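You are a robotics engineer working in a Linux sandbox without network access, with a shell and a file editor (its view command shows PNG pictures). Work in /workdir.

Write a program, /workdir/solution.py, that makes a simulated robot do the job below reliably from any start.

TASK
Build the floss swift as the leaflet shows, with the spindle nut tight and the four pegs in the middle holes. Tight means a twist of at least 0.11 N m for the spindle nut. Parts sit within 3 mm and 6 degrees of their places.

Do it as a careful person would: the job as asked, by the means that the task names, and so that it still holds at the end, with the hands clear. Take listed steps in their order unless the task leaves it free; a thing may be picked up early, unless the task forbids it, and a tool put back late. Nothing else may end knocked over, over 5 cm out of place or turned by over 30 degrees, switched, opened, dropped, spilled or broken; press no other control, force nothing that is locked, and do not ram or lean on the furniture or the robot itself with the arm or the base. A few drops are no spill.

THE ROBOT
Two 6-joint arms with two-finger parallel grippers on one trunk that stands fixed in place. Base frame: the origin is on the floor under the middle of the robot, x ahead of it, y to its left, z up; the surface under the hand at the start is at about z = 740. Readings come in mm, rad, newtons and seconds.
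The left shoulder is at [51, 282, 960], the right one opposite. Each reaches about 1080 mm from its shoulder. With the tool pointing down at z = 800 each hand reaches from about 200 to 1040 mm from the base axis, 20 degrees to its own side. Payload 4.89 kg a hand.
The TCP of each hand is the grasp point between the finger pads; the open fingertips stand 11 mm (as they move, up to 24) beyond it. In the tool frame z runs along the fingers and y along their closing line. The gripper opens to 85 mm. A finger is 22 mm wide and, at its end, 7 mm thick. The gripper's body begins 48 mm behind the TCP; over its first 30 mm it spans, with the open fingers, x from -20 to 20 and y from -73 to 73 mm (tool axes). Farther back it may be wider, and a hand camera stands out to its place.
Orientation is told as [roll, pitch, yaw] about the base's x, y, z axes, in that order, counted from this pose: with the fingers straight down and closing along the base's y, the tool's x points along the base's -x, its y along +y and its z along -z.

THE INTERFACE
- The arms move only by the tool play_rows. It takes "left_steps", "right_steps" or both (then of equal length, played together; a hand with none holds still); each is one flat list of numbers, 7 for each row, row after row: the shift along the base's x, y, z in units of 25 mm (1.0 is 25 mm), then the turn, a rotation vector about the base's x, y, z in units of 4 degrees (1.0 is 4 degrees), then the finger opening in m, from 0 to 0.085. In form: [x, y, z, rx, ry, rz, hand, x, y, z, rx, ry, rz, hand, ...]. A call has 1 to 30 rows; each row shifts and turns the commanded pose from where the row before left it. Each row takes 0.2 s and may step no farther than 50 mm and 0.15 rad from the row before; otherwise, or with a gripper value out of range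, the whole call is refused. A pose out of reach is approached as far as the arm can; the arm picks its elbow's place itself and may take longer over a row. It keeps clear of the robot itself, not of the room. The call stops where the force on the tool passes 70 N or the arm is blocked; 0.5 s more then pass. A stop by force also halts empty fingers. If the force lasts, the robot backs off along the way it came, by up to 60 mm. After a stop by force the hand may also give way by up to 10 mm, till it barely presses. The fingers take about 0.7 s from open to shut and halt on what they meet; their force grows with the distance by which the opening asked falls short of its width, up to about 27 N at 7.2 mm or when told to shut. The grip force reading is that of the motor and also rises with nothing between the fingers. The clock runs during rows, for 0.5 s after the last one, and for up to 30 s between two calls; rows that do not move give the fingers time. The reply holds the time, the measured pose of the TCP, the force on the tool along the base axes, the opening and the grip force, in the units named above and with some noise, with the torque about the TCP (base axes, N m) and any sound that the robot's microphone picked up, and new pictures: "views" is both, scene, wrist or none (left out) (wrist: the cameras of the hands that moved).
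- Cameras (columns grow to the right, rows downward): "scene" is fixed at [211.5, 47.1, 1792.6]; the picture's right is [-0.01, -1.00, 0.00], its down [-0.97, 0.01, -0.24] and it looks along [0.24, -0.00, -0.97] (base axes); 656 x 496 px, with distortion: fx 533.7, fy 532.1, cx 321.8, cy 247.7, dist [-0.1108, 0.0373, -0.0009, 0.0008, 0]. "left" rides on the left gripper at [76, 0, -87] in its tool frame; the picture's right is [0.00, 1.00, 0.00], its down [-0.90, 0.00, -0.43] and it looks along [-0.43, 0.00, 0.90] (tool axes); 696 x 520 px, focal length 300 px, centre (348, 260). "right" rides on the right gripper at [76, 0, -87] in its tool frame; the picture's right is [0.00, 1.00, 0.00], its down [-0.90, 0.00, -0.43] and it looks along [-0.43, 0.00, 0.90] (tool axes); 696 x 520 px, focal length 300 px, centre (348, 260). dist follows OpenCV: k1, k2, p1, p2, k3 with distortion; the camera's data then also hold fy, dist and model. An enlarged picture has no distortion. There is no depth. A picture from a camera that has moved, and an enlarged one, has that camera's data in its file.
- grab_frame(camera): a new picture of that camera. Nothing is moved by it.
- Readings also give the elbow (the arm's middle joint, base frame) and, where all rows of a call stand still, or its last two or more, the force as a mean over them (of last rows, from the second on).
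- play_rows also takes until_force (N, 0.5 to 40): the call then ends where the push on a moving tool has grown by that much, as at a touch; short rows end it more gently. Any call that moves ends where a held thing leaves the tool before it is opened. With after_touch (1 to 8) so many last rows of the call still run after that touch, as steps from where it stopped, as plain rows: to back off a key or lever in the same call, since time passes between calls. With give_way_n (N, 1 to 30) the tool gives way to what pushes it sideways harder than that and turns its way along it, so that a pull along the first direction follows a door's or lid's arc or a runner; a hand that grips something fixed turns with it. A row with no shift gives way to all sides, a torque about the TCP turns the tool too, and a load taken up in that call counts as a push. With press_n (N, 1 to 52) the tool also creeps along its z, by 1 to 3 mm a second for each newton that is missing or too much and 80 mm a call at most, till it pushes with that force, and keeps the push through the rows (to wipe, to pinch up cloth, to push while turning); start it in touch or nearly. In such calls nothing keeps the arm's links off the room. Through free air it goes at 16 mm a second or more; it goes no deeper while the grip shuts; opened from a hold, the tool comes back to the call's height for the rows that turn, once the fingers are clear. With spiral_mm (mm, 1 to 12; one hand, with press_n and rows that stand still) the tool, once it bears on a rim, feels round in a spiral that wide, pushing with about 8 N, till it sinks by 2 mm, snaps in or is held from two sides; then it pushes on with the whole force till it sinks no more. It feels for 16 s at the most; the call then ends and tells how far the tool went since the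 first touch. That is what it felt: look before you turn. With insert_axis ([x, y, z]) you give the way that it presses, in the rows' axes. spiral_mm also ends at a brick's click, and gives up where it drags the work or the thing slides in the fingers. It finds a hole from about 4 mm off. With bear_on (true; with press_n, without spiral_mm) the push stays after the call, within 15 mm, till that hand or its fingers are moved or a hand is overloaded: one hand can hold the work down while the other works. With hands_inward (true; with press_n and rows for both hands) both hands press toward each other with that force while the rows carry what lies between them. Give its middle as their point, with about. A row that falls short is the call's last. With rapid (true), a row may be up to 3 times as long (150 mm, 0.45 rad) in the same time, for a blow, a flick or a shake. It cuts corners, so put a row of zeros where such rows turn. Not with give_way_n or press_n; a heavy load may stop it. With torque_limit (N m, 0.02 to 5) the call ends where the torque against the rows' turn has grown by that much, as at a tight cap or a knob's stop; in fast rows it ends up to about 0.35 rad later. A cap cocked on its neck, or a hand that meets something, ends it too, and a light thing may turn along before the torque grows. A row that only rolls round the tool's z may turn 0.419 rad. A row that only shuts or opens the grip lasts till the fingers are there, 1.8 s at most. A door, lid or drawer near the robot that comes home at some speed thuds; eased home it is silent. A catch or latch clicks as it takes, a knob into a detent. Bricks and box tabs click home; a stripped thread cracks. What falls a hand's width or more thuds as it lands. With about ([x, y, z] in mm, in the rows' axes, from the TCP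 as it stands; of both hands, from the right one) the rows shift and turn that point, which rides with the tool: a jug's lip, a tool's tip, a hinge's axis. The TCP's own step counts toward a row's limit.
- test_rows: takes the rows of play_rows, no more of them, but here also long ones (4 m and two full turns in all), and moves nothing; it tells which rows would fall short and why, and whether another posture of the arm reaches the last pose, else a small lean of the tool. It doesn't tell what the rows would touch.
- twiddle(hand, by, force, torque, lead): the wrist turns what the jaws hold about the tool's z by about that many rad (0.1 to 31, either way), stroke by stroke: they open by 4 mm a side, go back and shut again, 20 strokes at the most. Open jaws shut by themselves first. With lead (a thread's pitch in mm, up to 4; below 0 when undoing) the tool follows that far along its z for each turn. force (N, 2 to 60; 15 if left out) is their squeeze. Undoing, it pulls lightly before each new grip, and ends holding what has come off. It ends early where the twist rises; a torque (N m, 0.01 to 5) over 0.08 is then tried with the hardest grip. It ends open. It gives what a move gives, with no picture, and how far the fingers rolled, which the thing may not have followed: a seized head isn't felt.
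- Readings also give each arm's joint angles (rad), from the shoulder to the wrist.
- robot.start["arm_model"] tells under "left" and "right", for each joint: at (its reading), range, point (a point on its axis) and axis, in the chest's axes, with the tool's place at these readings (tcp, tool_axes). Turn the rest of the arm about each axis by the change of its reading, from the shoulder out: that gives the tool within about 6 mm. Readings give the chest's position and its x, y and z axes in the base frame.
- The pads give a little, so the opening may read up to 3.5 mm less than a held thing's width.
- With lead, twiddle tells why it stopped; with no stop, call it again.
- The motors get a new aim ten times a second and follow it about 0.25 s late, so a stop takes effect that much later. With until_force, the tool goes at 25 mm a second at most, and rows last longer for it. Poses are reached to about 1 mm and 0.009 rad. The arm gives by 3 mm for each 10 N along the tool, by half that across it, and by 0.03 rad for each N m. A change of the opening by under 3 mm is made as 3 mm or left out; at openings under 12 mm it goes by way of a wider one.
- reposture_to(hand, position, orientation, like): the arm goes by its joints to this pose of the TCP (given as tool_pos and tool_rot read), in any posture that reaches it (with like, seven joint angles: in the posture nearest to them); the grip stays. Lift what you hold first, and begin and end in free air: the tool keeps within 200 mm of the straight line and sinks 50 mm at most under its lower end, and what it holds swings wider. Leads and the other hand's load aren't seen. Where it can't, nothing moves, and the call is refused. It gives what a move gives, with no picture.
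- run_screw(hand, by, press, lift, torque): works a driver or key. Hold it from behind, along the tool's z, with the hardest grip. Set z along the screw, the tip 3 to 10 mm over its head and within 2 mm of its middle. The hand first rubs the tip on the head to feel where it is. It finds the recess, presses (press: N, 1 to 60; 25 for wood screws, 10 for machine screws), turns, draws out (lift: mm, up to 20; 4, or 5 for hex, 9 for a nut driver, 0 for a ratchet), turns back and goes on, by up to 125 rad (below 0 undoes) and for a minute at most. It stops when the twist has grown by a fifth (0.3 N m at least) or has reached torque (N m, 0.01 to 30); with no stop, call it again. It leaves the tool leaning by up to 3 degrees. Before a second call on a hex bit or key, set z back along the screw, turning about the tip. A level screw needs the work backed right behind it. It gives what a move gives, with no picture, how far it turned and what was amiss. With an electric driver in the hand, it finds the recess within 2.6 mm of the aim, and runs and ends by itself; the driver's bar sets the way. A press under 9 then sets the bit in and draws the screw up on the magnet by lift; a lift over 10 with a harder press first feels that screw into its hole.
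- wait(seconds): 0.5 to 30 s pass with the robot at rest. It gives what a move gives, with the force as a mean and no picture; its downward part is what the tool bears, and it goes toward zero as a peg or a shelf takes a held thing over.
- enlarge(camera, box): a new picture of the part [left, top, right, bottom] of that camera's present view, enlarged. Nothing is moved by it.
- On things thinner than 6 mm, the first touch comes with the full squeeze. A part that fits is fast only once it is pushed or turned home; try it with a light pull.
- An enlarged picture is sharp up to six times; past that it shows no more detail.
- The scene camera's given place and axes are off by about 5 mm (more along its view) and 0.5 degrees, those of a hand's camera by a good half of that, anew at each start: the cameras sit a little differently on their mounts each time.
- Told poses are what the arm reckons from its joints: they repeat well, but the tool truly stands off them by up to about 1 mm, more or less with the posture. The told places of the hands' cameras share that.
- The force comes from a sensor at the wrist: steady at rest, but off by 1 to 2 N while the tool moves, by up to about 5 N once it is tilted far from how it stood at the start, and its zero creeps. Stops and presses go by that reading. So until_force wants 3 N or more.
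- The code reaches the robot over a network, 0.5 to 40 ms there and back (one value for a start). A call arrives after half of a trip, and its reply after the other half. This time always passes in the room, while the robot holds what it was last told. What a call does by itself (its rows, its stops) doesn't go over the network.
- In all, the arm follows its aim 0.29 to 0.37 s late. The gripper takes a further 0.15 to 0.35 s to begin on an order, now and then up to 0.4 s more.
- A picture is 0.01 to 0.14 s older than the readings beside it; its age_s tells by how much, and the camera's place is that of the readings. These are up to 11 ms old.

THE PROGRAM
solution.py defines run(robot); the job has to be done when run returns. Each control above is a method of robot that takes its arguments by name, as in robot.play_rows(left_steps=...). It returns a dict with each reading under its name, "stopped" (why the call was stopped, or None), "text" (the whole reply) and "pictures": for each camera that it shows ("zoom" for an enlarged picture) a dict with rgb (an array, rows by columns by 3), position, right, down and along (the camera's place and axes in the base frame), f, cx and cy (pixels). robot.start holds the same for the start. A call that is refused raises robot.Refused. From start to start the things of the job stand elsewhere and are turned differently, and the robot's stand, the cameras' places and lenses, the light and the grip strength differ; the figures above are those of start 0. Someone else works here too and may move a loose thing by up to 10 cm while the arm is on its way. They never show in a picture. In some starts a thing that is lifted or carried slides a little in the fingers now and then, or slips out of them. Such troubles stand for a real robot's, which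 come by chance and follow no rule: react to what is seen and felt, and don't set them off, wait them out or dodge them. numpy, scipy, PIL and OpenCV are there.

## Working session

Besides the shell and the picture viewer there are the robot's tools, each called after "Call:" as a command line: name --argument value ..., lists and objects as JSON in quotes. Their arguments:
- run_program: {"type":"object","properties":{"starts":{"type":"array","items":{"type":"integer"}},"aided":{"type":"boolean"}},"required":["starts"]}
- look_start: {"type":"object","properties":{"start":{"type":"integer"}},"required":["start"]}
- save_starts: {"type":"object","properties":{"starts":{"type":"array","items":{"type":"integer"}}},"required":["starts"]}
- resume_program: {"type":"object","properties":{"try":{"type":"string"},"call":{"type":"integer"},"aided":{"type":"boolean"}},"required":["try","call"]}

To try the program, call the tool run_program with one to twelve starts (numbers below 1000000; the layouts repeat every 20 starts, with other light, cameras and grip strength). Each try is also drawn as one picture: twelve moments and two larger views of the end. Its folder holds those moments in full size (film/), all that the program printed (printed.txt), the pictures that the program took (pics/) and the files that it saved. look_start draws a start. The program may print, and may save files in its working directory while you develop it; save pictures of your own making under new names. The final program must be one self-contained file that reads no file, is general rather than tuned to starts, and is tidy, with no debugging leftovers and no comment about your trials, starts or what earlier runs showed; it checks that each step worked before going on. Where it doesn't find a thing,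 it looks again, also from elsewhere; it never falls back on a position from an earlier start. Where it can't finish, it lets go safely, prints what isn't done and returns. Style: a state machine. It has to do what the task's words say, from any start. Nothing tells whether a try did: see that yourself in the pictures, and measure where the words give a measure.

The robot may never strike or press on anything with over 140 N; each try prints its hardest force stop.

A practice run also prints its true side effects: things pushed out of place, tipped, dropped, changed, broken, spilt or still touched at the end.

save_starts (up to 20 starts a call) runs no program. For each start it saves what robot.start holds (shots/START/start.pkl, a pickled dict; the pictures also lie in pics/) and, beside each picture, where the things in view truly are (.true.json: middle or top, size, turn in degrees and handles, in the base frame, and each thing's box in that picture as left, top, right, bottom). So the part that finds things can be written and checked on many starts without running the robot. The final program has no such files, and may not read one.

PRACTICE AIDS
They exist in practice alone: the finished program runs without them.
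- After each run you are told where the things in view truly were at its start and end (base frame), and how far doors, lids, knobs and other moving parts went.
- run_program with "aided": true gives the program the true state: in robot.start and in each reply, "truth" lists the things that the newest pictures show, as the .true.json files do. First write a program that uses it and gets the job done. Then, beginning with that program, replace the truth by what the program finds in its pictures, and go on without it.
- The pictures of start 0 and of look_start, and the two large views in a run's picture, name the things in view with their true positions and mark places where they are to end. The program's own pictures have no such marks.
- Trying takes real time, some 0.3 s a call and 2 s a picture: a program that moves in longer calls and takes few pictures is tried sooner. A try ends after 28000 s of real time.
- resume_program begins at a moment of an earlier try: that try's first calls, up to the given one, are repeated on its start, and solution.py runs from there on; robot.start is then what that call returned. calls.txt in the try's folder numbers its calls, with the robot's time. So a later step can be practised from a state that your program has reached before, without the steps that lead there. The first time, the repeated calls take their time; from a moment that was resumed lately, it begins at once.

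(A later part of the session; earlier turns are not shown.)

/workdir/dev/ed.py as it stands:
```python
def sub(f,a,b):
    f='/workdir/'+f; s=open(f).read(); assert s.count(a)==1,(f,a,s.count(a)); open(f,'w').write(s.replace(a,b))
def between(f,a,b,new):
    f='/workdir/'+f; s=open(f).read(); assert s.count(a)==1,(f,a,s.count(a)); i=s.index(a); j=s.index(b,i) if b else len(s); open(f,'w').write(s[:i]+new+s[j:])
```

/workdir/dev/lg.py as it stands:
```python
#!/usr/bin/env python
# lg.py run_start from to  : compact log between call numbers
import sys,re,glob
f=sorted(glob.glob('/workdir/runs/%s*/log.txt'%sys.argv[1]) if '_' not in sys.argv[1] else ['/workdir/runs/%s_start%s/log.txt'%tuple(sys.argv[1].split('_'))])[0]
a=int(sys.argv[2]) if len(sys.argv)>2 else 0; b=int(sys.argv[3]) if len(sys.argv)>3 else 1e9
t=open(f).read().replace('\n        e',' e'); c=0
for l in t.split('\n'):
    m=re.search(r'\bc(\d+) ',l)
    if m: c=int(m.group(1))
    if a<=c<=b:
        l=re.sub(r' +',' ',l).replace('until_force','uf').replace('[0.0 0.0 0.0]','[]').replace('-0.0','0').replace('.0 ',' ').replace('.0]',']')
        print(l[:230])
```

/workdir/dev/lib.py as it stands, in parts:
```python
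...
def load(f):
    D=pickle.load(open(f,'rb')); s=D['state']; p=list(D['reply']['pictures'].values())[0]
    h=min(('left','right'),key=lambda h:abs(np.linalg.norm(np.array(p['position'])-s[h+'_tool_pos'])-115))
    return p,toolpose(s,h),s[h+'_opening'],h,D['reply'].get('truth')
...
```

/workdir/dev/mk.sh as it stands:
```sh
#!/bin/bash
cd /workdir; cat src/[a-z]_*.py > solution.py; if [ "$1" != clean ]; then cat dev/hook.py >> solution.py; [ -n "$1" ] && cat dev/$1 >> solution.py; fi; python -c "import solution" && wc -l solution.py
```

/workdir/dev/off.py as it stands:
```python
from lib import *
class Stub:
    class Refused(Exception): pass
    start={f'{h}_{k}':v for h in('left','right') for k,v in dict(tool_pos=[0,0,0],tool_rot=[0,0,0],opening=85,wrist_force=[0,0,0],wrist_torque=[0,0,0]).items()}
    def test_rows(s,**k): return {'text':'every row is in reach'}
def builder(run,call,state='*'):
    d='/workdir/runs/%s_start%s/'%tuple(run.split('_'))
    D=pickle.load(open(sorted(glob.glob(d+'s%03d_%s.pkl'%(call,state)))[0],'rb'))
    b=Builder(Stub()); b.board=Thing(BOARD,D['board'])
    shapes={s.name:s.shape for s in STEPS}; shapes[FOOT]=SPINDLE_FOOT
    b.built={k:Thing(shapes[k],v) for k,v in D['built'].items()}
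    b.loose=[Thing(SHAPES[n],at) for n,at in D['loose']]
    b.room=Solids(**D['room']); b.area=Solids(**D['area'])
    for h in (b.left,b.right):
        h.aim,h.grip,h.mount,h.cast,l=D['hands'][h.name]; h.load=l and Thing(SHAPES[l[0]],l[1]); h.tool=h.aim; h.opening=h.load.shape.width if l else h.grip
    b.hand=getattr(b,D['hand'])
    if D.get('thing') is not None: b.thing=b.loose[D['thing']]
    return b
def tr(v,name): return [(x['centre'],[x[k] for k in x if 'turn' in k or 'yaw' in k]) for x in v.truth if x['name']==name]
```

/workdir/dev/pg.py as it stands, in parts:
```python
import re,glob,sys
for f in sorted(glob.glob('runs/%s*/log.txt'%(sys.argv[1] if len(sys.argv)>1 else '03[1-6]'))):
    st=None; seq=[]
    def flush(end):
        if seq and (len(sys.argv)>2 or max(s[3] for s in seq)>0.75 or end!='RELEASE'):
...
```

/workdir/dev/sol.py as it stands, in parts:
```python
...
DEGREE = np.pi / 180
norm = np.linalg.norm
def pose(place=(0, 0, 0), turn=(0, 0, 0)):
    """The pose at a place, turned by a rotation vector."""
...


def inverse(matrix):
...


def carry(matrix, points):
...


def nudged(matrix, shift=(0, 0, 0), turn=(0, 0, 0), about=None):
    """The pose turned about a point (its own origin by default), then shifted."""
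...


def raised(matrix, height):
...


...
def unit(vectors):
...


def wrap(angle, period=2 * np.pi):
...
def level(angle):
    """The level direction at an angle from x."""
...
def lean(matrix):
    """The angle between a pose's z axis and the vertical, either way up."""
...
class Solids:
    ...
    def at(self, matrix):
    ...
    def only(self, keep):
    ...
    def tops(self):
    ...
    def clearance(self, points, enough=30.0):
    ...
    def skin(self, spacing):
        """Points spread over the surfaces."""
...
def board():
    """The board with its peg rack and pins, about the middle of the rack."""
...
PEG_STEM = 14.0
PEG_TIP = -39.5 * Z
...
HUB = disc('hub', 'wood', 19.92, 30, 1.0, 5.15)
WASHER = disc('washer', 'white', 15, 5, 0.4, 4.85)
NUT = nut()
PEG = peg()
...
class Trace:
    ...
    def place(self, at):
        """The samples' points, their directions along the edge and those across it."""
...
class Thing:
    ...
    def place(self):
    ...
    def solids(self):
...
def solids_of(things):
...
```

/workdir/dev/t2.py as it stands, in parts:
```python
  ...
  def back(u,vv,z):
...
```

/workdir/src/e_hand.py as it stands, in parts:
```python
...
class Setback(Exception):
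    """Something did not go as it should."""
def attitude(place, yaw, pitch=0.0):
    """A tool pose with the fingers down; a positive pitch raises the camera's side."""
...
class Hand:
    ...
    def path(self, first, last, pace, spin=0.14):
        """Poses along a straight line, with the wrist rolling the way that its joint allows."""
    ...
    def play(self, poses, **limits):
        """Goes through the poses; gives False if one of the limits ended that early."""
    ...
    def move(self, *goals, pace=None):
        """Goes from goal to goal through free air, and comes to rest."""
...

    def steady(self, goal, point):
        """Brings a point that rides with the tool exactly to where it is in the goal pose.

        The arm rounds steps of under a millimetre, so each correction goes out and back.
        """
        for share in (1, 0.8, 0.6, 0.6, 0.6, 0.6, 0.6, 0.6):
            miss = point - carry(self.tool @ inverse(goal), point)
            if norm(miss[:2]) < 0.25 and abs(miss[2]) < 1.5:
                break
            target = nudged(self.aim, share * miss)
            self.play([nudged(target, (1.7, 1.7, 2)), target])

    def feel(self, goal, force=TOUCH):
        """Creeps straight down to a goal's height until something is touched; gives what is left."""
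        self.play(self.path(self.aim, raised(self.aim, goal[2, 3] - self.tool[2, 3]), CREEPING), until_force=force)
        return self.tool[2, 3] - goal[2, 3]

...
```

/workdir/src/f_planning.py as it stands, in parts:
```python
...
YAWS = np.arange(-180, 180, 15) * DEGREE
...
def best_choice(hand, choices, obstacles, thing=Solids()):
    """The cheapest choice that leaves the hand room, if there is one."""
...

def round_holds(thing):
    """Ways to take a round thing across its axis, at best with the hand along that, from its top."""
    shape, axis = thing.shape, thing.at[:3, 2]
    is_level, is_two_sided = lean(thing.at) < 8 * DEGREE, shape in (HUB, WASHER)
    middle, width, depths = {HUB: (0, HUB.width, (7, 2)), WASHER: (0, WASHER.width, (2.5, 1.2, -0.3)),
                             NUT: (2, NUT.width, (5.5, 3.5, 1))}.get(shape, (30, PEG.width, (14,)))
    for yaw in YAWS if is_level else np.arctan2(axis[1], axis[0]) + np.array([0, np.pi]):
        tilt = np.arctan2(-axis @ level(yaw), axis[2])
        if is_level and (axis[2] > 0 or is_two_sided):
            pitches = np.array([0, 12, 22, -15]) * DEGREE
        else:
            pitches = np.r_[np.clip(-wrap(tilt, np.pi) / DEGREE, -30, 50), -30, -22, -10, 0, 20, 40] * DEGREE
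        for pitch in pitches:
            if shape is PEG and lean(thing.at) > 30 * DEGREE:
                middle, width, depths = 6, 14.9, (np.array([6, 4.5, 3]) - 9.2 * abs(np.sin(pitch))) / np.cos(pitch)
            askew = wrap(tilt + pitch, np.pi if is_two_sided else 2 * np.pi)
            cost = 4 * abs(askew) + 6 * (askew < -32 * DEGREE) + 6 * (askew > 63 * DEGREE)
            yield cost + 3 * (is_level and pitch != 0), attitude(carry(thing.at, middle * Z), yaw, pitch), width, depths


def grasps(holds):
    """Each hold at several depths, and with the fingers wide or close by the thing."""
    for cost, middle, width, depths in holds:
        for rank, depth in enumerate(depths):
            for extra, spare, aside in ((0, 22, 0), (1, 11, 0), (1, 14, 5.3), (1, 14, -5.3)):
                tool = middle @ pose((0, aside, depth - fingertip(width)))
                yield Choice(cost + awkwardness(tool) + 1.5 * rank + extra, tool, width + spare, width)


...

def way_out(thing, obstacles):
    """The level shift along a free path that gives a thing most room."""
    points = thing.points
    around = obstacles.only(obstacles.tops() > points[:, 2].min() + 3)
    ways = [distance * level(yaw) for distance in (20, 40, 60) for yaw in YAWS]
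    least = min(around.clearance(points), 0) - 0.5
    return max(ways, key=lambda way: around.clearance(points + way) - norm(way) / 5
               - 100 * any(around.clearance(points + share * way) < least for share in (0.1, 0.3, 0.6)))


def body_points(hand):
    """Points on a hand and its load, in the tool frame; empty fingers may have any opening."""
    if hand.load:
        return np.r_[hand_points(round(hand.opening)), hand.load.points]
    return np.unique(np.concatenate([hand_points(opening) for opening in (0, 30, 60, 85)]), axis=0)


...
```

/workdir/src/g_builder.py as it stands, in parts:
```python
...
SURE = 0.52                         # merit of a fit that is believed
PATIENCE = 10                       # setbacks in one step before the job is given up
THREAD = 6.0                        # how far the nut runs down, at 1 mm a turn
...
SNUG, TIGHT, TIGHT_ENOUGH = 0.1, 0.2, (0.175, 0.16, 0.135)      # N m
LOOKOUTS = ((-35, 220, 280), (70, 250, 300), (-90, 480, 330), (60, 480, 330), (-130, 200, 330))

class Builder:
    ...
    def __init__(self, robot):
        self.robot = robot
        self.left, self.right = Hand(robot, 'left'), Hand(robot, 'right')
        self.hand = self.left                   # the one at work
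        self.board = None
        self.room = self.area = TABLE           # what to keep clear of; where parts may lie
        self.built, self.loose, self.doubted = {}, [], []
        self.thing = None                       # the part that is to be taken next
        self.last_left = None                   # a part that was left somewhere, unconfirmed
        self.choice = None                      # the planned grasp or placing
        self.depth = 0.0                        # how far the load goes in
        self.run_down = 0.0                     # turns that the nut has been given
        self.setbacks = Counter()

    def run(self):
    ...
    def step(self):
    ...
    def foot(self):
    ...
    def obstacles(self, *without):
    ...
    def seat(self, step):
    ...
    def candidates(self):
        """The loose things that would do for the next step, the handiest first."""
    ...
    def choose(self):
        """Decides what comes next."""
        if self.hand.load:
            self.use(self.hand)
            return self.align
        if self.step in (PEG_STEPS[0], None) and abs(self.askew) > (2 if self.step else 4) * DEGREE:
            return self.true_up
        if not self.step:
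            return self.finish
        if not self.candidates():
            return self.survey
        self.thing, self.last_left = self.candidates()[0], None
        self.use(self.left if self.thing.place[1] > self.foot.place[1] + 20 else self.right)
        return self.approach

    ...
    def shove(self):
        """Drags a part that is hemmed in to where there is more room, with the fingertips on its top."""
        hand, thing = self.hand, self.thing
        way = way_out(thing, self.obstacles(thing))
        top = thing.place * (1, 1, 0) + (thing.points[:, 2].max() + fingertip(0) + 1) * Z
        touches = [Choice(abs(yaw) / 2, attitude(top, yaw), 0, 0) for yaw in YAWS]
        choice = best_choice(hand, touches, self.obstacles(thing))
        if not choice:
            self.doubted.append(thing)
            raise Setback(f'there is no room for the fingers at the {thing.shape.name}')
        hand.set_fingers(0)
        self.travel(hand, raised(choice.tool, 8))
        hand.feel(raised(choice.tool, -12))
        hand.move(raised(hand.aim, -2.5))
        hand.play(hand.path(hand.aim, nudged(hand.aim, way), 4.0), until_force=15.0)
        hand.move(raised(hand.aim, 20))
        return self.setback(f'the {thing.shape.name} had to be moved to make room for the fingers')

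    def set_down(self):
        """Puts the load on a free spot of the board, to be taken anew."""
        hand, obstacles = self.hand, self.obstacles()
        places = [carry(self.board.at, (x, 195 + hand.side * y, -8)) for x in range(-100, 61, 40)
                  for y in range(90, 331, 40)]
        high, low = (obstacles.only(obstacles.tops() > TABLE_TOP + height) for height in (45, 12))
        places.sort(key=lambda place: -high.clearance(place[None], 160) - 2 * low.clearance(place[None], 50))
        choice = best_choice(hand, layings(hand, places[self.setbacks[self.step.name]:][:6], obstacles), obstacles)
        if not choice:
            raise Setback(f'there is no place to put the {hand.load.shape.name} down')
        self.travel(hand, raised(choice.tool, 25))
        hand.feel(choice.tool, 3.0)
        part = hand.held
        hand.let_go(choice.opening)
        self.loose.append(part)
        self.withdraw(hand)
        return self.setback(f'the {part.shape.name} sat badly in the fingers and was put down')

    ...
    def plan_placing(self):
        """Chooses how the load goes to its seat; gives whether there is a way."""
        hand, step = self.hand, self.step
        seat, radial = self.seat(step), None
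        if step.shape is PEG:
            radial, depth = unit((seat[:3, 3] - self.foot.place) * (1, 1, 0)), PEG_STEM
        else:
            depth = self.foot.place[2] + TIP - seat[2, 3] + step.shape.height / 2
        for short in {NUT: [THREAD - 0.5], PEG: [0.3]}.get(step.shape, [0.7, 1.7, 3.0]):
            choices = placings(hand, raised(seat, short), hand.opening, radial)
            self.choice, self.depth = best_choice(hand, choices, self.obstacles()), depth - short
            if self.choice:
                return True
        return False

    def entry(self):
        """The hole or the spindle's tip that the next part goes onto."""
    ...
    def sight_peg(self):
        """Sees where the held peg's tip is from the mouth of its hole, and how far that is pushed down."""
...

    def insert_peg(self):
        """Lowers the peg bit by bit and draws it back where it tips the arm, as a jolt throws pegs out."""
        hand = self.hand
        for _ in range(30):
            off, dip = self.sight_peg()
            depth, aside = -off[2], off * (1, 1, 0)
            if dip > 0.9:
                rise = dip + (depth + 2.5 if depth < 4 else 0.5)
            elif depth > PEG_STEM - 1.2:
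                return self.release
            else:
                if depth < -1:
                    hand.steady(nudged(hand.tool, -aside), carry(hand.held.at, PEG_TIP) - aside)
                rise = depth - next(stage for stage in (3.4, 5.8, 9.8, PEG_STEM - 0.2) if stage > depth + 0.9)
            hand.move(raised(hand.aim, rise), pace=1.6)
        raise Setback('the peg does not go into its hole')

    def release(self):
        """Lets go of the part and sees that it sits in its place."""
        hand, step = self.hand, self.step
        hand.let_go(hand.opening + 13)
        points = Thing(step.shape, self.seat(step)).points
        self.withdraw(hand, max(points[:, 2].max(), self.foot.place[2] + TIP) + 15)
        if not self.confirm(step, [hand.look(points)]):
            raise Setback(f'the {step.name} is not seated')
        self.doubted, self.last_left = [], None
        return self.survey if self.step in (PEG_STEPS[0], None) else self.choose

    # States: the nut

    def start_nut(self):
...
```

```bash
cd /workdir; cp -r src dev/src_036; python - <<'E'
import sys; sys.path.insert(0,'dev')
from ed import *
between('src/e_hand.py','    def steady(self','    def feel(','''    def steady(self, goal, point, window=(4 * X, 4 * Y)):
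        """Brings a point that rides with the tool exactly to where it is in the goal pose.

        The arm rounds steps of under a millimetre, so each correction goes out and back. The window
        holds two directions, each divided by the miss that is allowed along it.
        """
        for share in (1, 0.8) + (0.5,) * 10:
            miss = point - carry(self.tool @ inverse(goal), point)
            if norm(window @ miss) < 1 and abs(miss[2]) < 1.5:
                break
            target = nudged(self.aim, share * miss)
            self.play([nudged(target, (1.7, 1.7, 2)), target])

''')
between('src/g_builder.py','    def insert_peg(self','    def release(','''    def insert_peg(self):
        """Lowers the peg bit by bit, and past the mouth of its hole only where it will not catch.

        One that catches on the inner side tips the arm, and the jolt can throw other pegs out.
        """
        hand = self.hand
        outward = unit((self.entry() - self.foot.place) * (1, 1, 0))
        window = np.array([outward / 0.15, np.cross(Z, outward) / 0.7])
        for _ in range(40):
            off, dip = self.sight_peg()
            depth, miss = -off[2], off * (1, 1, 0) - PEG_BIAS * outward
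            has_caught = dip > (0.6 if 1.5 < depth < 2.6 else 0.9)
            if depth < -1.5 and dip > 2:
                raise Setback('the arm does not lie level')
            if depth > PEG_STEM - 1.2 and not has_caught:
                return self.release
            if has_caught and depth > -1.5:
                hand.move(raised(hand.aim, dip + (depth + 2.5 if depth < 4 else 0.5)), pace=1.6)
                continue
            if depth < 1.7 and np.abs(window @ miss).max() > 1:
                over = nudged(hand.tool, (depth + 3) * Z - miss)
                tip = carry(over @ hand.load.at, PEG_TIP)
                hand.move(raised(hand.aim, max(depth + 3, 0)), pace=2.5)
                hand.steady(over, tip, window)
                depth = over[2, 3] - hand.tool[2, 3] - 3
            stage = next(stage for stage in PEG_STAGES if stage > depth + 0.7)
            hand.move(raised(hand.aim, depth - stage), pace=1.6)
        raise Setback('the peg does not go into its hole')

''')
sub('src/g_builder.py','''PATIENCE = 10  ''','''PATIENCE = 20  ''')
sub('src/g_builder.py','''LOOKOUTS = ''','''PEG_BIAS = 0.15                     # how far outward of its hole's middle a peg is aimed
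PEG_STAGES = (1.1, 3.6, 6.0, 9.8, PEG_STEM - 0.2)               # depths at which a peg is looked at
LOOKOUTS = ''')
sub('src/g_builder.py',"places[self.setbacks[self.step.name]:][:6]","places[self.setbacks[self.step.name] % 8:][:6]")
sub('src/g_builder.py','''        seat, radial = self.seat(step), None
        if step.shape is PEG:
''','''        seat, radial = self.seat(step), None
        if step.shape is PEG:
            if solids_of(self.loose).clearance(carry(seat, PEG.points)) < 0:
                return False
''')
between('src/f_planning.py','def round_holds','def grasps','''def round_holds(thing):
    """Ways to take a round thing across its axis, at best with the hand along that, from its top."""
    shape, axis = thing.shape, thing.at[:3, 2]
    is_level, is_two_sided = lean(thing.at) < 8 * DEGREE, shape in (HUB, WASHER)
    middles, width, depths = {HUB: ([0], HUB.width, (7, 2)), WASHER: ([0], WASHER.width, (2.5, 1.2, -0.3)),
                              NUT: ([2], NUT.width, (5.5, 3.5, 1))}.get(shape, ([30], PEG.width, (14,)))
    for yaw in YAWS if is_level else np.arctan2(axis[1], axis[0]) + np.array([0, np.pi]):
        tilt = np.arctan2(-axis @ level(yaw), axis[2])
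        if is_level and (axis[2] > 0 or is_two_sided):
            pitches = np.array([0, 12, 22, -15]) * DEGREE
        else:
            pitches = np.r_[np.clip(-wrap(tilt, np.pi) / DEGREE, -30, 50), -30, -22, -10, 0, 20, 40] * DEGREE
        for pitch in pitches:
            if shape is PEG and lean(thing.at) > 30 * DEGREE:
                middles, width = (6, 13, -18), 14.9
                depths = (np.array([6, 4.5, 3]) - 9.2 * abs(np.sin(pitch))) / np.cos(pitch)
            askew = wrap(tilt + pitch, np.pi if is_two_sided else 2 * np.pi)
            cost = 4 * abs(askew) + 6 * (askew < -32 * DEGREE) + 6 * (askew > 63 * DEGREE) + 3 * (is_level and pitch != 0)
            for rank, middle in enumerate(middles):
                yield cost + 3 * rank ** 2, attitude(carry(thing.at, middle * Z), yaw, pitch), width, depths


''')
between('src/f_planning.py','def way_out','def body_points','''def way_out(thing, obstacles, front):
    """The level shift along a free path, behind the front, that gives a thing and a hand on it most room."""
    points, hand = thing.points, thing.place + np.outer((50, 80, 110), Z)
    around = obstacles.only(obstacles.tops() > points[:, 2].min() + 3)
    ways = [distance * level(yaw) for distance in (20, 40, 60) for yaw in YAWS]
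    ways = [way for way in ways if way[0] > min(front - thing.place[0], -1)]
    least = min(around.clearance(points), 0) - 0.5
    return max(ways, key=lambda way: around.clearance(points + way, 20) + around.clearance(hand + way, 90) - norm(way) / 4
               - 100 * any(around.clearance(points + share * way) < least for share in (0.1, 0.3, 0.6, 1)))


''')
sub('src/g_builder.py',"way = way_out(thing, self.obstacles(thing))","way = way_out(thing, self.obstacles(thing), self.board.solids.skin(1000.0)[:, 0].min())")
E
cd dev; cat > t.py <<'E'
from off import *
for run,call in (('036_19',472),('036_19',489),('036_19',506),('036_19',523),('036_18',574),('036_18',591),('036_18',625)):
    b=builder(run,call,'shove'); t=b.thing
    c=best_choice(b.hand,grasps(round_holds(t)),b.obstacles(t),t.solids)
    print(run,call,t.place,t.at[:3,2],'choice',c and (round(c.cost,1),c.tool[:3,3],np.degrees(np.arcsin(c.tool[2,0])).round()),'way',way_out(t,b.obstacles(t),b.board.solids.skin(1000.0)[:,0].min()), [(x.place,x.at[:3,2]) for x in b.loose if x is not t])
E
python t.py
```

```text
036_19 472 [440.02 -35.93 755.7 ] [0.01 1.   0.03] choice None way [ 57.96 -15.53   0.  ] []
036_19 489 [451.12 -38.72 755.85] [0.04 1.   0.03] choice None way [ 57.96 -15.53   0.  ] []
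036_19 506 [449.21 -47.78 754.99] [0.02 1.   0.02] choice None way [40.  0.  0.] []
036_19 523 [459.18 -53.55 755.76] [0.05 1.   0.03] choice (np.float64(28.6), array([463.07, -83.09, 774.91]), np.float64(-30.0)) way [40.  0.  0.] []
036_18 574 [333.27 205.88 756.34] [0.89 0.46 0.04] choice None way [-14.14 -14.14   0.  ] [(array([368.77, 355.68, 756.35]), array([-0.91, -0.41, -0.01])), (array([317.78, 225.32, 759.41]), array([-0.92, -0.4 , -0.04]))]
036_18 591 [335.32 205.97 756.09] [0.89 0.46 0.03] choice None way [-14.14 -14.14   0.  ] [(array([368.88, 355.48, 756.13]), array([-0.91, -0.41, -0.  ])), (array([317.34, 225.48, 756.52]), array([-0.94, -0.34,  0.02]))]
036_18 625 [342.81 208.34 756.1 ] [0.89 0.46 0.03] choice None way [-14.14 -14.14   0.  ] [(array([368.17, 355.48, 756.05]), array([-0.91, -0.4 , -0.  ])), (array([317.42, 225.66, 756.33]), array([-0.94, -0.34,  0.02]))]
```

```bash
cd /workdir; python - <<'E'
import sys; sys.path.insert(0,'dev')
from ed import *
sub('src/g_builder.py','''        self.setbacks = Counter()
''','''        self.shoves = 0                         # given to parts for the present step
        self.setbacks = Counter()
''')
sub('src/g_builder.py','''        if not self.candidates():
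            return self.survey
        self.thing, self.last_left = self.candidates()[0], None
''','''        candidates, self.last_left = self.candidates(), None
        if not candidates:
            return self.survey
        self.thing = candidates[self.shoves % len(candidates) if self.step.shape.is_round else 0]
''')
sub('src/g_builder.py','''        hand.move(raised(hand.aim, 20))
''','''        hand.move(raised(hand.aim, 20))
        self.shoves += 1
''')
sub('src/g_builder.py','''        self.doubted, self.last_left = [], None
''','''        self.doubted, self.last_left, self.shoves = [], None, 0
''')
E
python dev/res.py 036_18 571 - choose
```

```text
1773 solution.py
/workdir/runs/036_start18/s571_choose.pkl
```

Call:
resume_program --try "runs/036_start18" --call 571 --aided true

```text
start 18: the program ran to its end; ended at 1294 s after 609 calls; force stops 0; side effects: swift peg1 on the floor; picture: runs/038_start18/film.png
truly, at the start (base frame, mm): cross foot middle [445.0, 345.0, 758.0], turned 0.0 degrees; wooden hub middle [390.0, -96.0, 764.0], turned 95.0 degrees; nylon washer middle [440.0, -125.0, 760.0], turned -90.0 degrees; nylon washer middle [520.0, -125.0, 760.0], turned -90.0 degrees; swift arm middle [453.0, 415.0, 757.0], turned 0.0 degrees; swift arm middle [453.0, 480.0, 757.0], turned 0.0 degrees; swift peg middle [355.0, -45.0, 790.0], turned -90.0 degrees; swift peg middle [415.0, -45.0, 790.0], turned -90.0 degrees; swift peg middle [475.0, -45.0, 790.0], turned -90.0 degrees; swift peg middle [535.0, -45.0, 790.0], turned -90.0 degrees; spindle nut middle [344.0, -215.0, 756.0], turned 0.0 degrees; spindle foot middle [450.0, 150.0, 791.0], turned -90.0 degrees; floss swift board middle [445.0, 150.0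, 752.0], turned -90.0 degrees; swift leaflet middle [778.0, 74.0, 873.0], turned -104.0 degrees
truly, at the end (base frame, mm): cross foot middle [444.0, 153.0, 758.0], turned -1.0 degrees; wooden hub middle [444.0, 153.0, 782.0], turned 23.0 degrees; nylon washer middle [444.0, 154.0, 820.0], turned -68.0 degrees; swift arm middle [444.0, 154.0, 810.0], turned 123.0 degrees; swift arm middle [444.0, 154.0, 810.0], turned 33.0 degrees; swift peg middle [182.0, 233.0, 9.0], turned 170.0 degrees; swift peg middle [526.0, 207.0, 843.0], turned 48.0 degrees; swift peg middle [361.0, 101.0, 843.0], turned -161.0 degrees; swift peg middle [391.0, 236.0, 843.0], turned 39.0 degrees; spindle nut middle [444.0, 153.0, 831.0], turned -1.0 degrees; spindle foot middle [444.0, 153.0, 791.0], turned -91.0 degrees; floss swift board middle [445.0, 150.0, 752.0], turned -90.0 degrees
second peg: the peg had to be moved to make room for the fingers
second peg: the peg had to be moved to make room for the fingers
second peg: stopped in row 8 (left hand): the held thing left the tool; the commanded pose is now the measured one
third peg: the peg sat badly in the fingers and was put down
fourth peg: the part is nowhere to be seen
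fourth peg: the part is nowhere to be seen
fourth peg: the part is nowhere to be seen
fourth peg: the part is nowhere to be seen
fourth peg: the part is nowhere to be seen
fourth peg: the part is nowhere to be seen
fourth peg: the part is nowhere to be seen
fourth peg: the part is nowhere to be seen
fourth peg: the part is nowhere to be seen
fourth peg: the part is nowhere to be seen
fourth peg: the part is nowhere to be seen
fourth peg: the part is nowhere to be seen
fourth peg: the part is nowhere to be seen
fourth peg: the part is nowhere to be seen
fourth peg: the part is nowhere to be seen
fourth peg: the part is nowhere to be seen
fourth peg: the part is nowhere to be seen
fourth peg: the part is nowhere to be seen
fourth peg: the part is nowhere to be seen
fourth peg: the part is nowhere to be seen
Not done: fourth peg
```

```bash
cd /workdir; python dev/pg.py 038 all; python dev/lg.py 038_18 | grep -v '^ m.* \(arm\|feet\)' | grep -v 'merit 0.[0-3]' | awk '/^(PICK|SHOVE|ALIGN|SET_DOWN)/{p=1} /^(RECOVER|INSERT|APPROACH)/{p=0} p||/search|SETBACK|choice/' | cut -c1-150 | head -75
```

```text
038_18 (second) c681 (-0.06 -0.1 d-4.1 D0.5) (0.03 0.2 d0.9) (0.07 0.2 d4.1) (-0.02 0.1 d5.8) (0.01 0.1 d9.7) (-0.14 0.2 d13.5) RELEASE
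038_18 (third) c739 (0.10 0.1 d-3.2) (0.15 0.1 d0.7) (0.13 0.1 d3.7) (0.14 0.1 d5.7) (0.08 0.0 d10.4) (0.02 -0.0 d13.6) RELEASE
 choice None 2.54s
SHOVE (second peg) c576 t633 wall 10
 choice ('cost 0 room 5.0', '[333.4 206 791.8]', 'yaw 0 pitch 0 open 0') 0.04s
 c578 t637.6 l n1 [372.7 159 922.9] [-0.3 0.1 0.5] F [-1.5 0.2 1] Tz 0.02 o 0 g 21.6 e [-0.6 -0.2 -1.4] [-0.3 0.1 0.5]
 c579 t639.5 l n6 [332.6 206.1 798.7] [-0.2 0.1 0.5] F [-0.9 0 1.5] Tz 0.03 o 0 g 22.6 e [-0.8 0.1 -1.1] [-0.2 0.1 0.5]
 c580 t641.2 l n7 [333.6 205 788.9] [-0.3 0.1 0.5] F [-0.6 0 1.8] Tz 0.02 o 0 g 21.8 uf STOP row 6 
 c581 t642.3 l n2 [333.4 205.3 788.8] [-0.3 -0.1 0.5] F [-1.3 -1.2 6.9] Tz 0.02 o 0 g 21.7 e [-0.2 0.3 2.4] [0 -0.2 0]
 c582 t644.1 l n6 [319.9 190.9 788.6] [-0.1 -0.2 0.5] F [1.2 1.4 5.5] Tz 0.02 o 0 g 22 uf e [0.4 0 2.2] [0.2 -0.3 0]
 c583 t645.2 l n2 [318.2 191.2 806.7] [-0.3 0.1 0.5] F [-0.7 0 1.3] Tz 0.01 o 0 g 22.4 e [-1.3 0.3 0.3] []
SETBACK the peg had to be moved to make room for the fingers
 search v [589, 590] 3 0.6s peg[369 355 756]90 peg[323 194 756]89 peg[318 224 758]87
 choice None 2.62s
SHOVE (second peg) c593 t659 wall 51
 choice ('cost 0 room 5.0', '[323.1 195.7 791.2]', 'yaw 0 pitch 0 open 0') 0.04s
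 c595 t663.5 l n1 [362.7 148.5 924.7] [0 -0.2 -0.1] F [-1.1 1.1 0.8] Tz 0.01 o 0 g 28.3 e [0 -0.5 0.1] [0 -0.2 -0.1]
 c596 t665.6 l n7 [323.1 195.2 799.5] [0 -0.1 -0.1] F [-0.8 0.3 1.1] Tz 0.03 o 0 g 28.5 e [0 -0.5 0.3] [0 -0.1 -0.1]
 c597 t667.3 l n7 [323.7 195.2 788.8] [0 -0.2 -0.1] F [-0.5 0.9 1] Tz 0.02 o 0 g 29 uf STOP row 6 
 c598 t668.4 l n2 [323.8 194.9 788.7] [0 -0.3 -0.1] F [-1.3 -0.3 6.3] Tz 0.02 o 0 g 29.2 e [0.1 -0.3 2.4] [0 -0.1 0]
 c599 t670.3 l n6 [306.8 184.9 788.6] [0.1 -0.5 -0.1] F [2 2.4 6.4] Tz 0.03 o 0 g 27.8 uf e [0.4 -0.3 2.3] [0.1 -0.3 0]
 c600 t671.3 l n2 [305.3 185.3 806.5] [0 -0.2 -0.1] F [-0.5 0.5 0.1] Tz 0.00 o 0 g 28.5 e [-1.1 0.1 0.2] [0 0 0]
SETBACK the peg had to be moved to make room for the fingers
 search v [606, 607] 3 0.6s peg[305 184 755]89 peg[368 355 756]90 peg[317 224 758]87
 choice ('cost 29.5 room 5.0', '[279.1 172.5 776.4]', 'yaw 27 pitch -30 open 25') 3.09s
 choice ('cost 21 room 2.2', '[297.4 176 779.2]', 'yaw -152 pitch 39 open 28') 2.43s
 choice ('cost 21 room 1.6', '[297.7 176.1 777.8]', 'yaw -152 pitch 39 open 28') 2.46s
PICK (second peg) c618 t700 wall 112
 c619 t704.4 l n4 [298 175.9 803.4] [-0.1 39.7 -152.5] F [-2.3 -0.5 2.6] Tz 06 o 28.9 g 0.1 e [0.3 -0.2 -0.4] [-0.1 0.3 0]
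 c620 t706.9 l n9 [298.1 176 778.6] [-0.1 39.7 -152.5] F [-3.4 0.4 2.4] Tz -0.18 o 28.9 g 0.1 uf e [0.4 -0.1 0.3] [-0.1 0.3 0]
 c621 t708.1 l n1 [298.1 176 778.6] [-0.1 39.7 -152.5] F [-3.4 0.2 2.3] Tz -0.17 o 14.8 g 38.6 e [0.4 -0.1 0.3] [-0.1 0.3 0]
 c622 t709.8 l n5 [297.9 176.1 803.4] [-0.1 39.7 -152.5] F [-2.4 -0.1 1.8] Tz -0.10 o 14.8 g 38.8 e [0.2 0 0.1] [-0.1 0.3 0]
ALIGN (second peg) c622 t710 wall 119
 choice None 0.00s
SET_DOWN (second peg) c622 t710 wall 119
 test left hand would fall short: row 2, 3, 4, 5, 6, 7, 8, 9, 10, 11 (row 2: the arm would meet the robot's body; short by 4 mm and 0.052 rad; another
 choice ('cost 0.1 room 5.0', '[384.3 420.8 780.7]', 'yaw -90 pitch 39 open 27') 0.13s
 c625 t712.1 l n26 [313 221.5 866.6] [1.4 36.4 -140.3] F [-2.5 -0.1 1.9] Tz -0.15 o 0 g 30.9 STOP stopped in row 8 (left hand): the held thing left th
SETBACK stopped in row 8 (left hand): the held thing left the tool; the commanded pose is now the measured one
 search v [631, 632] 3 0.4s peg[318 225 758]87 peg[369 356 757]90
 choice ('cost 5.8 room 1.8', '[303.3 213.9 775.3]', 'yaw 21 pitch -30 open 28') 0.34s
 choice ('cost 5.7 room 1.8', '[302.8 213.3 778.3]', 'yaw 21 pitch -30 open 28') 0.33s
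PICK (second peg) c669 t732 wall 145
 c670 t733.6 l n4 [302.1 213.2 804.2] [0.1 -30.2 21.4] F [-2.7 0.1 2.4] Tz 07 o 29.2 g 0 e [-0.7 -0.1 -0.1] [0.2 -0.1 0.1]
 c671 t736 l n9 [302.7 213 778.3] [0.1 -30.2 21.4] F [-2.4 0.2 2.5] Tz 06 o 29.2 g 0.1 uf e [-0.1 -0.3 -0.2] [0.2 -0.1 0.1]
 c672 t737.5 l n1 [302.6 213.1 778.3] [0.1 -30.2 20.9] F [-2.2 0.3 1.9] Tz 07 o 14.8 g 38.9 e [-0.2 -0.2 -0.2] [0.2 -0.1 -0.3]
 c673 t739.1 l n5 [302.3 213.7 802.9] [0.1 -30.2 20.9] F [-2.4 -0.1 1.7] Tz 05 o 14.8 g 39.4 e [-0.5 0.4 -0.6] [0.2 -0.1 -0.3]
ALIGN (second peg) c673 t739 wall 155
 choice ('cost 0.3 room 5.0', '[537 191.1 863]', 'yaw -53 pitch 56 open 27') 0.01s
 c675 t745.3 l n27 [526.3 203.9 889.4] [-0.7 56.9 -53.7] F [-1.9 0.8 -2.3] Tz -0.14 o 14.8 g 38.5 e [-1.1 -0.1 0.7] [0 0 0]
 m26 peg v [676] merit 0.78 seen 61 [514.4 219.8 869.5] tilt [-0.1 -0.6] up yaw -57.2 d [-0.4 0.8 -1.3] err [0.4 -0.2 -0.5] 0.09s
 choice ('cost -0.6 room 5.0', '[538.1 190.7 863.3]', 'yaw -53 pitch 57 open 27') 0.01s
 c679 t747.2 l n5 [538 190.4 881] [-1.6 57.4 -54.5] F [-2.6 1 -2.3] Tz -0.21 o 14.8 g 39.4 e [-0.1 -0.3 0] [0.1 0.1 0]
 c680 t748.3 l n2 [539.1 190.9 881.3] [-1.6 57.4 -54.5] F [-2.4 0.8 -2.3] Tz -0.20 o 14.8 g 38.7 e [0.9 0 0.3] [0.1 0.1 0]
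 c681 t749.3 l n2 [538.2 190.5 880.8] [-1.6 57.4 -54.5] F [-1.8 1.1 -1.8] Tz -0.13 o 14.8 g 38.8 e [0.7 -0.2 0] [0.1 0.1 0]
 choice ('cost 12.3 room 5.0', '[363.3 353.6 775.7]', 'yaw 23 pitch 0 open 36') 0.06s
 choice ('cost 12.3 room 5.0', '[363.3 353.6 776]', 'yaw 23 pitch 0 open 36') 0.05s
PICK (third peg) c708 t768 wall 203
 c709 t769.6 l n4 [363.1 353.8 802.2] [-0.1 -0.1 23.4] F [-0.5 -0.1 1.1] Tz 0.01 o 36.3 g 0.1 e [-0.2 0.2 0.2] [-0.1 -0.1 0]
 c710 t772 l n9 [363.2 354.1 776.4] [-0.2 -0.1 23.4] F [-0.5 -0.1 1.2] Tz 0.01 o 36.3 g 0.2 uf e [-0.1 0.5 0.6] [-0.1 -0.1 0]
 c711 t773.5 l n1 [363.2 354.1 776.5] [-0.1 -0.1 23.4] F [-0.5 0.3 1] Tz 0.02 o 14.8 g 38.9 e [-0.1 0.5 0.7] [-0.1 -0.1 0]
 c712 t775.1 l n5 [363 354 800.9] [-0.2 -0.1 23.4] F [-0.2 1 0.9] Tz 0.00 o 14.8 g 39 e [-0.3 0.4 0.1] [-0.1 -0.1 0]
ALIGN (third peg) c712 t775 wall 210
 choice None 0.00s
SET_DOWN (third peg) c712 t775 wall 210
 choice ('cost 0.1 room 5.0', '[344.3 439.3 778.8]', 'yaw 90 pitch -5 open 27') 0.09s
 c714 t778.9 l n15 [343.9 440 803.9] [-0.2 -5 90.1] F [-1.3 0.5 1.2] Tz 02 o 14.8 g 39.1 e [-0.4 0.7 0.1] [0 -0.2 0.1]
 c715 t781.4 l n9 [344.2 440.1 778.5] [0 -5.1 90.1] F [-1.4 0.6 1.8] Tz 01 o 14.8 g 38.9 uf e [-0.1 0.8 -0.2] [0.1 0 0.1]
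 c716 t782.8 l n1 [344.1 440.1 778.5] [0 -5.1 90.1] F [-1.3 1 1.8] Tz 02 o 28.5 g 0.1 e [-0.2 0.8 -0.2] [0.1 0 0.1]
 c717 t785.3 l n9 [343.6 439.7 920.2] [0 -5.1 90.1] F [-1.2 1 0.1] Tz 04 o 28.5 g 0.1 e [-0.5 -0.4 0.5] []
SETBACK the peg sat badly in the fingers and was put down
 search v [721, 722] 2 0.4s peg[344 449 757]88
 choice ('cost 5.3 room 5.0', '[344.5 431.2 777]', 'yaw 90 pitch -30 open 36') 0.05s
 choice ('cost 5.3 room 5.0', '[344.2 431 777.7]', 'yaw 90 pitch -30 open 36') 0.05s
PICK (third peg) c729 t801 wall 238
 c730 t802.6 l n4 [344.4 431.4 803.5] [0 -30.1 90.6] F [-2.3 1 0.6] Tz -0.18 o 36.6 g 0 e [0.2 0.4 -0.2] [0.1 0 -0.1]
 c731 t805.1 l n9 [344.6 431.2 777.4] [0 -30.1 90.6] F [-2.1 0.7 0.7] Tz -0.18 o 36.6 g 0 uf e [0.4 0.2 -0.5] [0.1 0 -0.1]
```

```bash
cd /workdir; dev/mk.sh; df -h /workdir | tail -1; du -sh runs
```

```text
1739 solution.py
/dev/vda        252G  9.2G   73G  12% /
7.7G	runs
```

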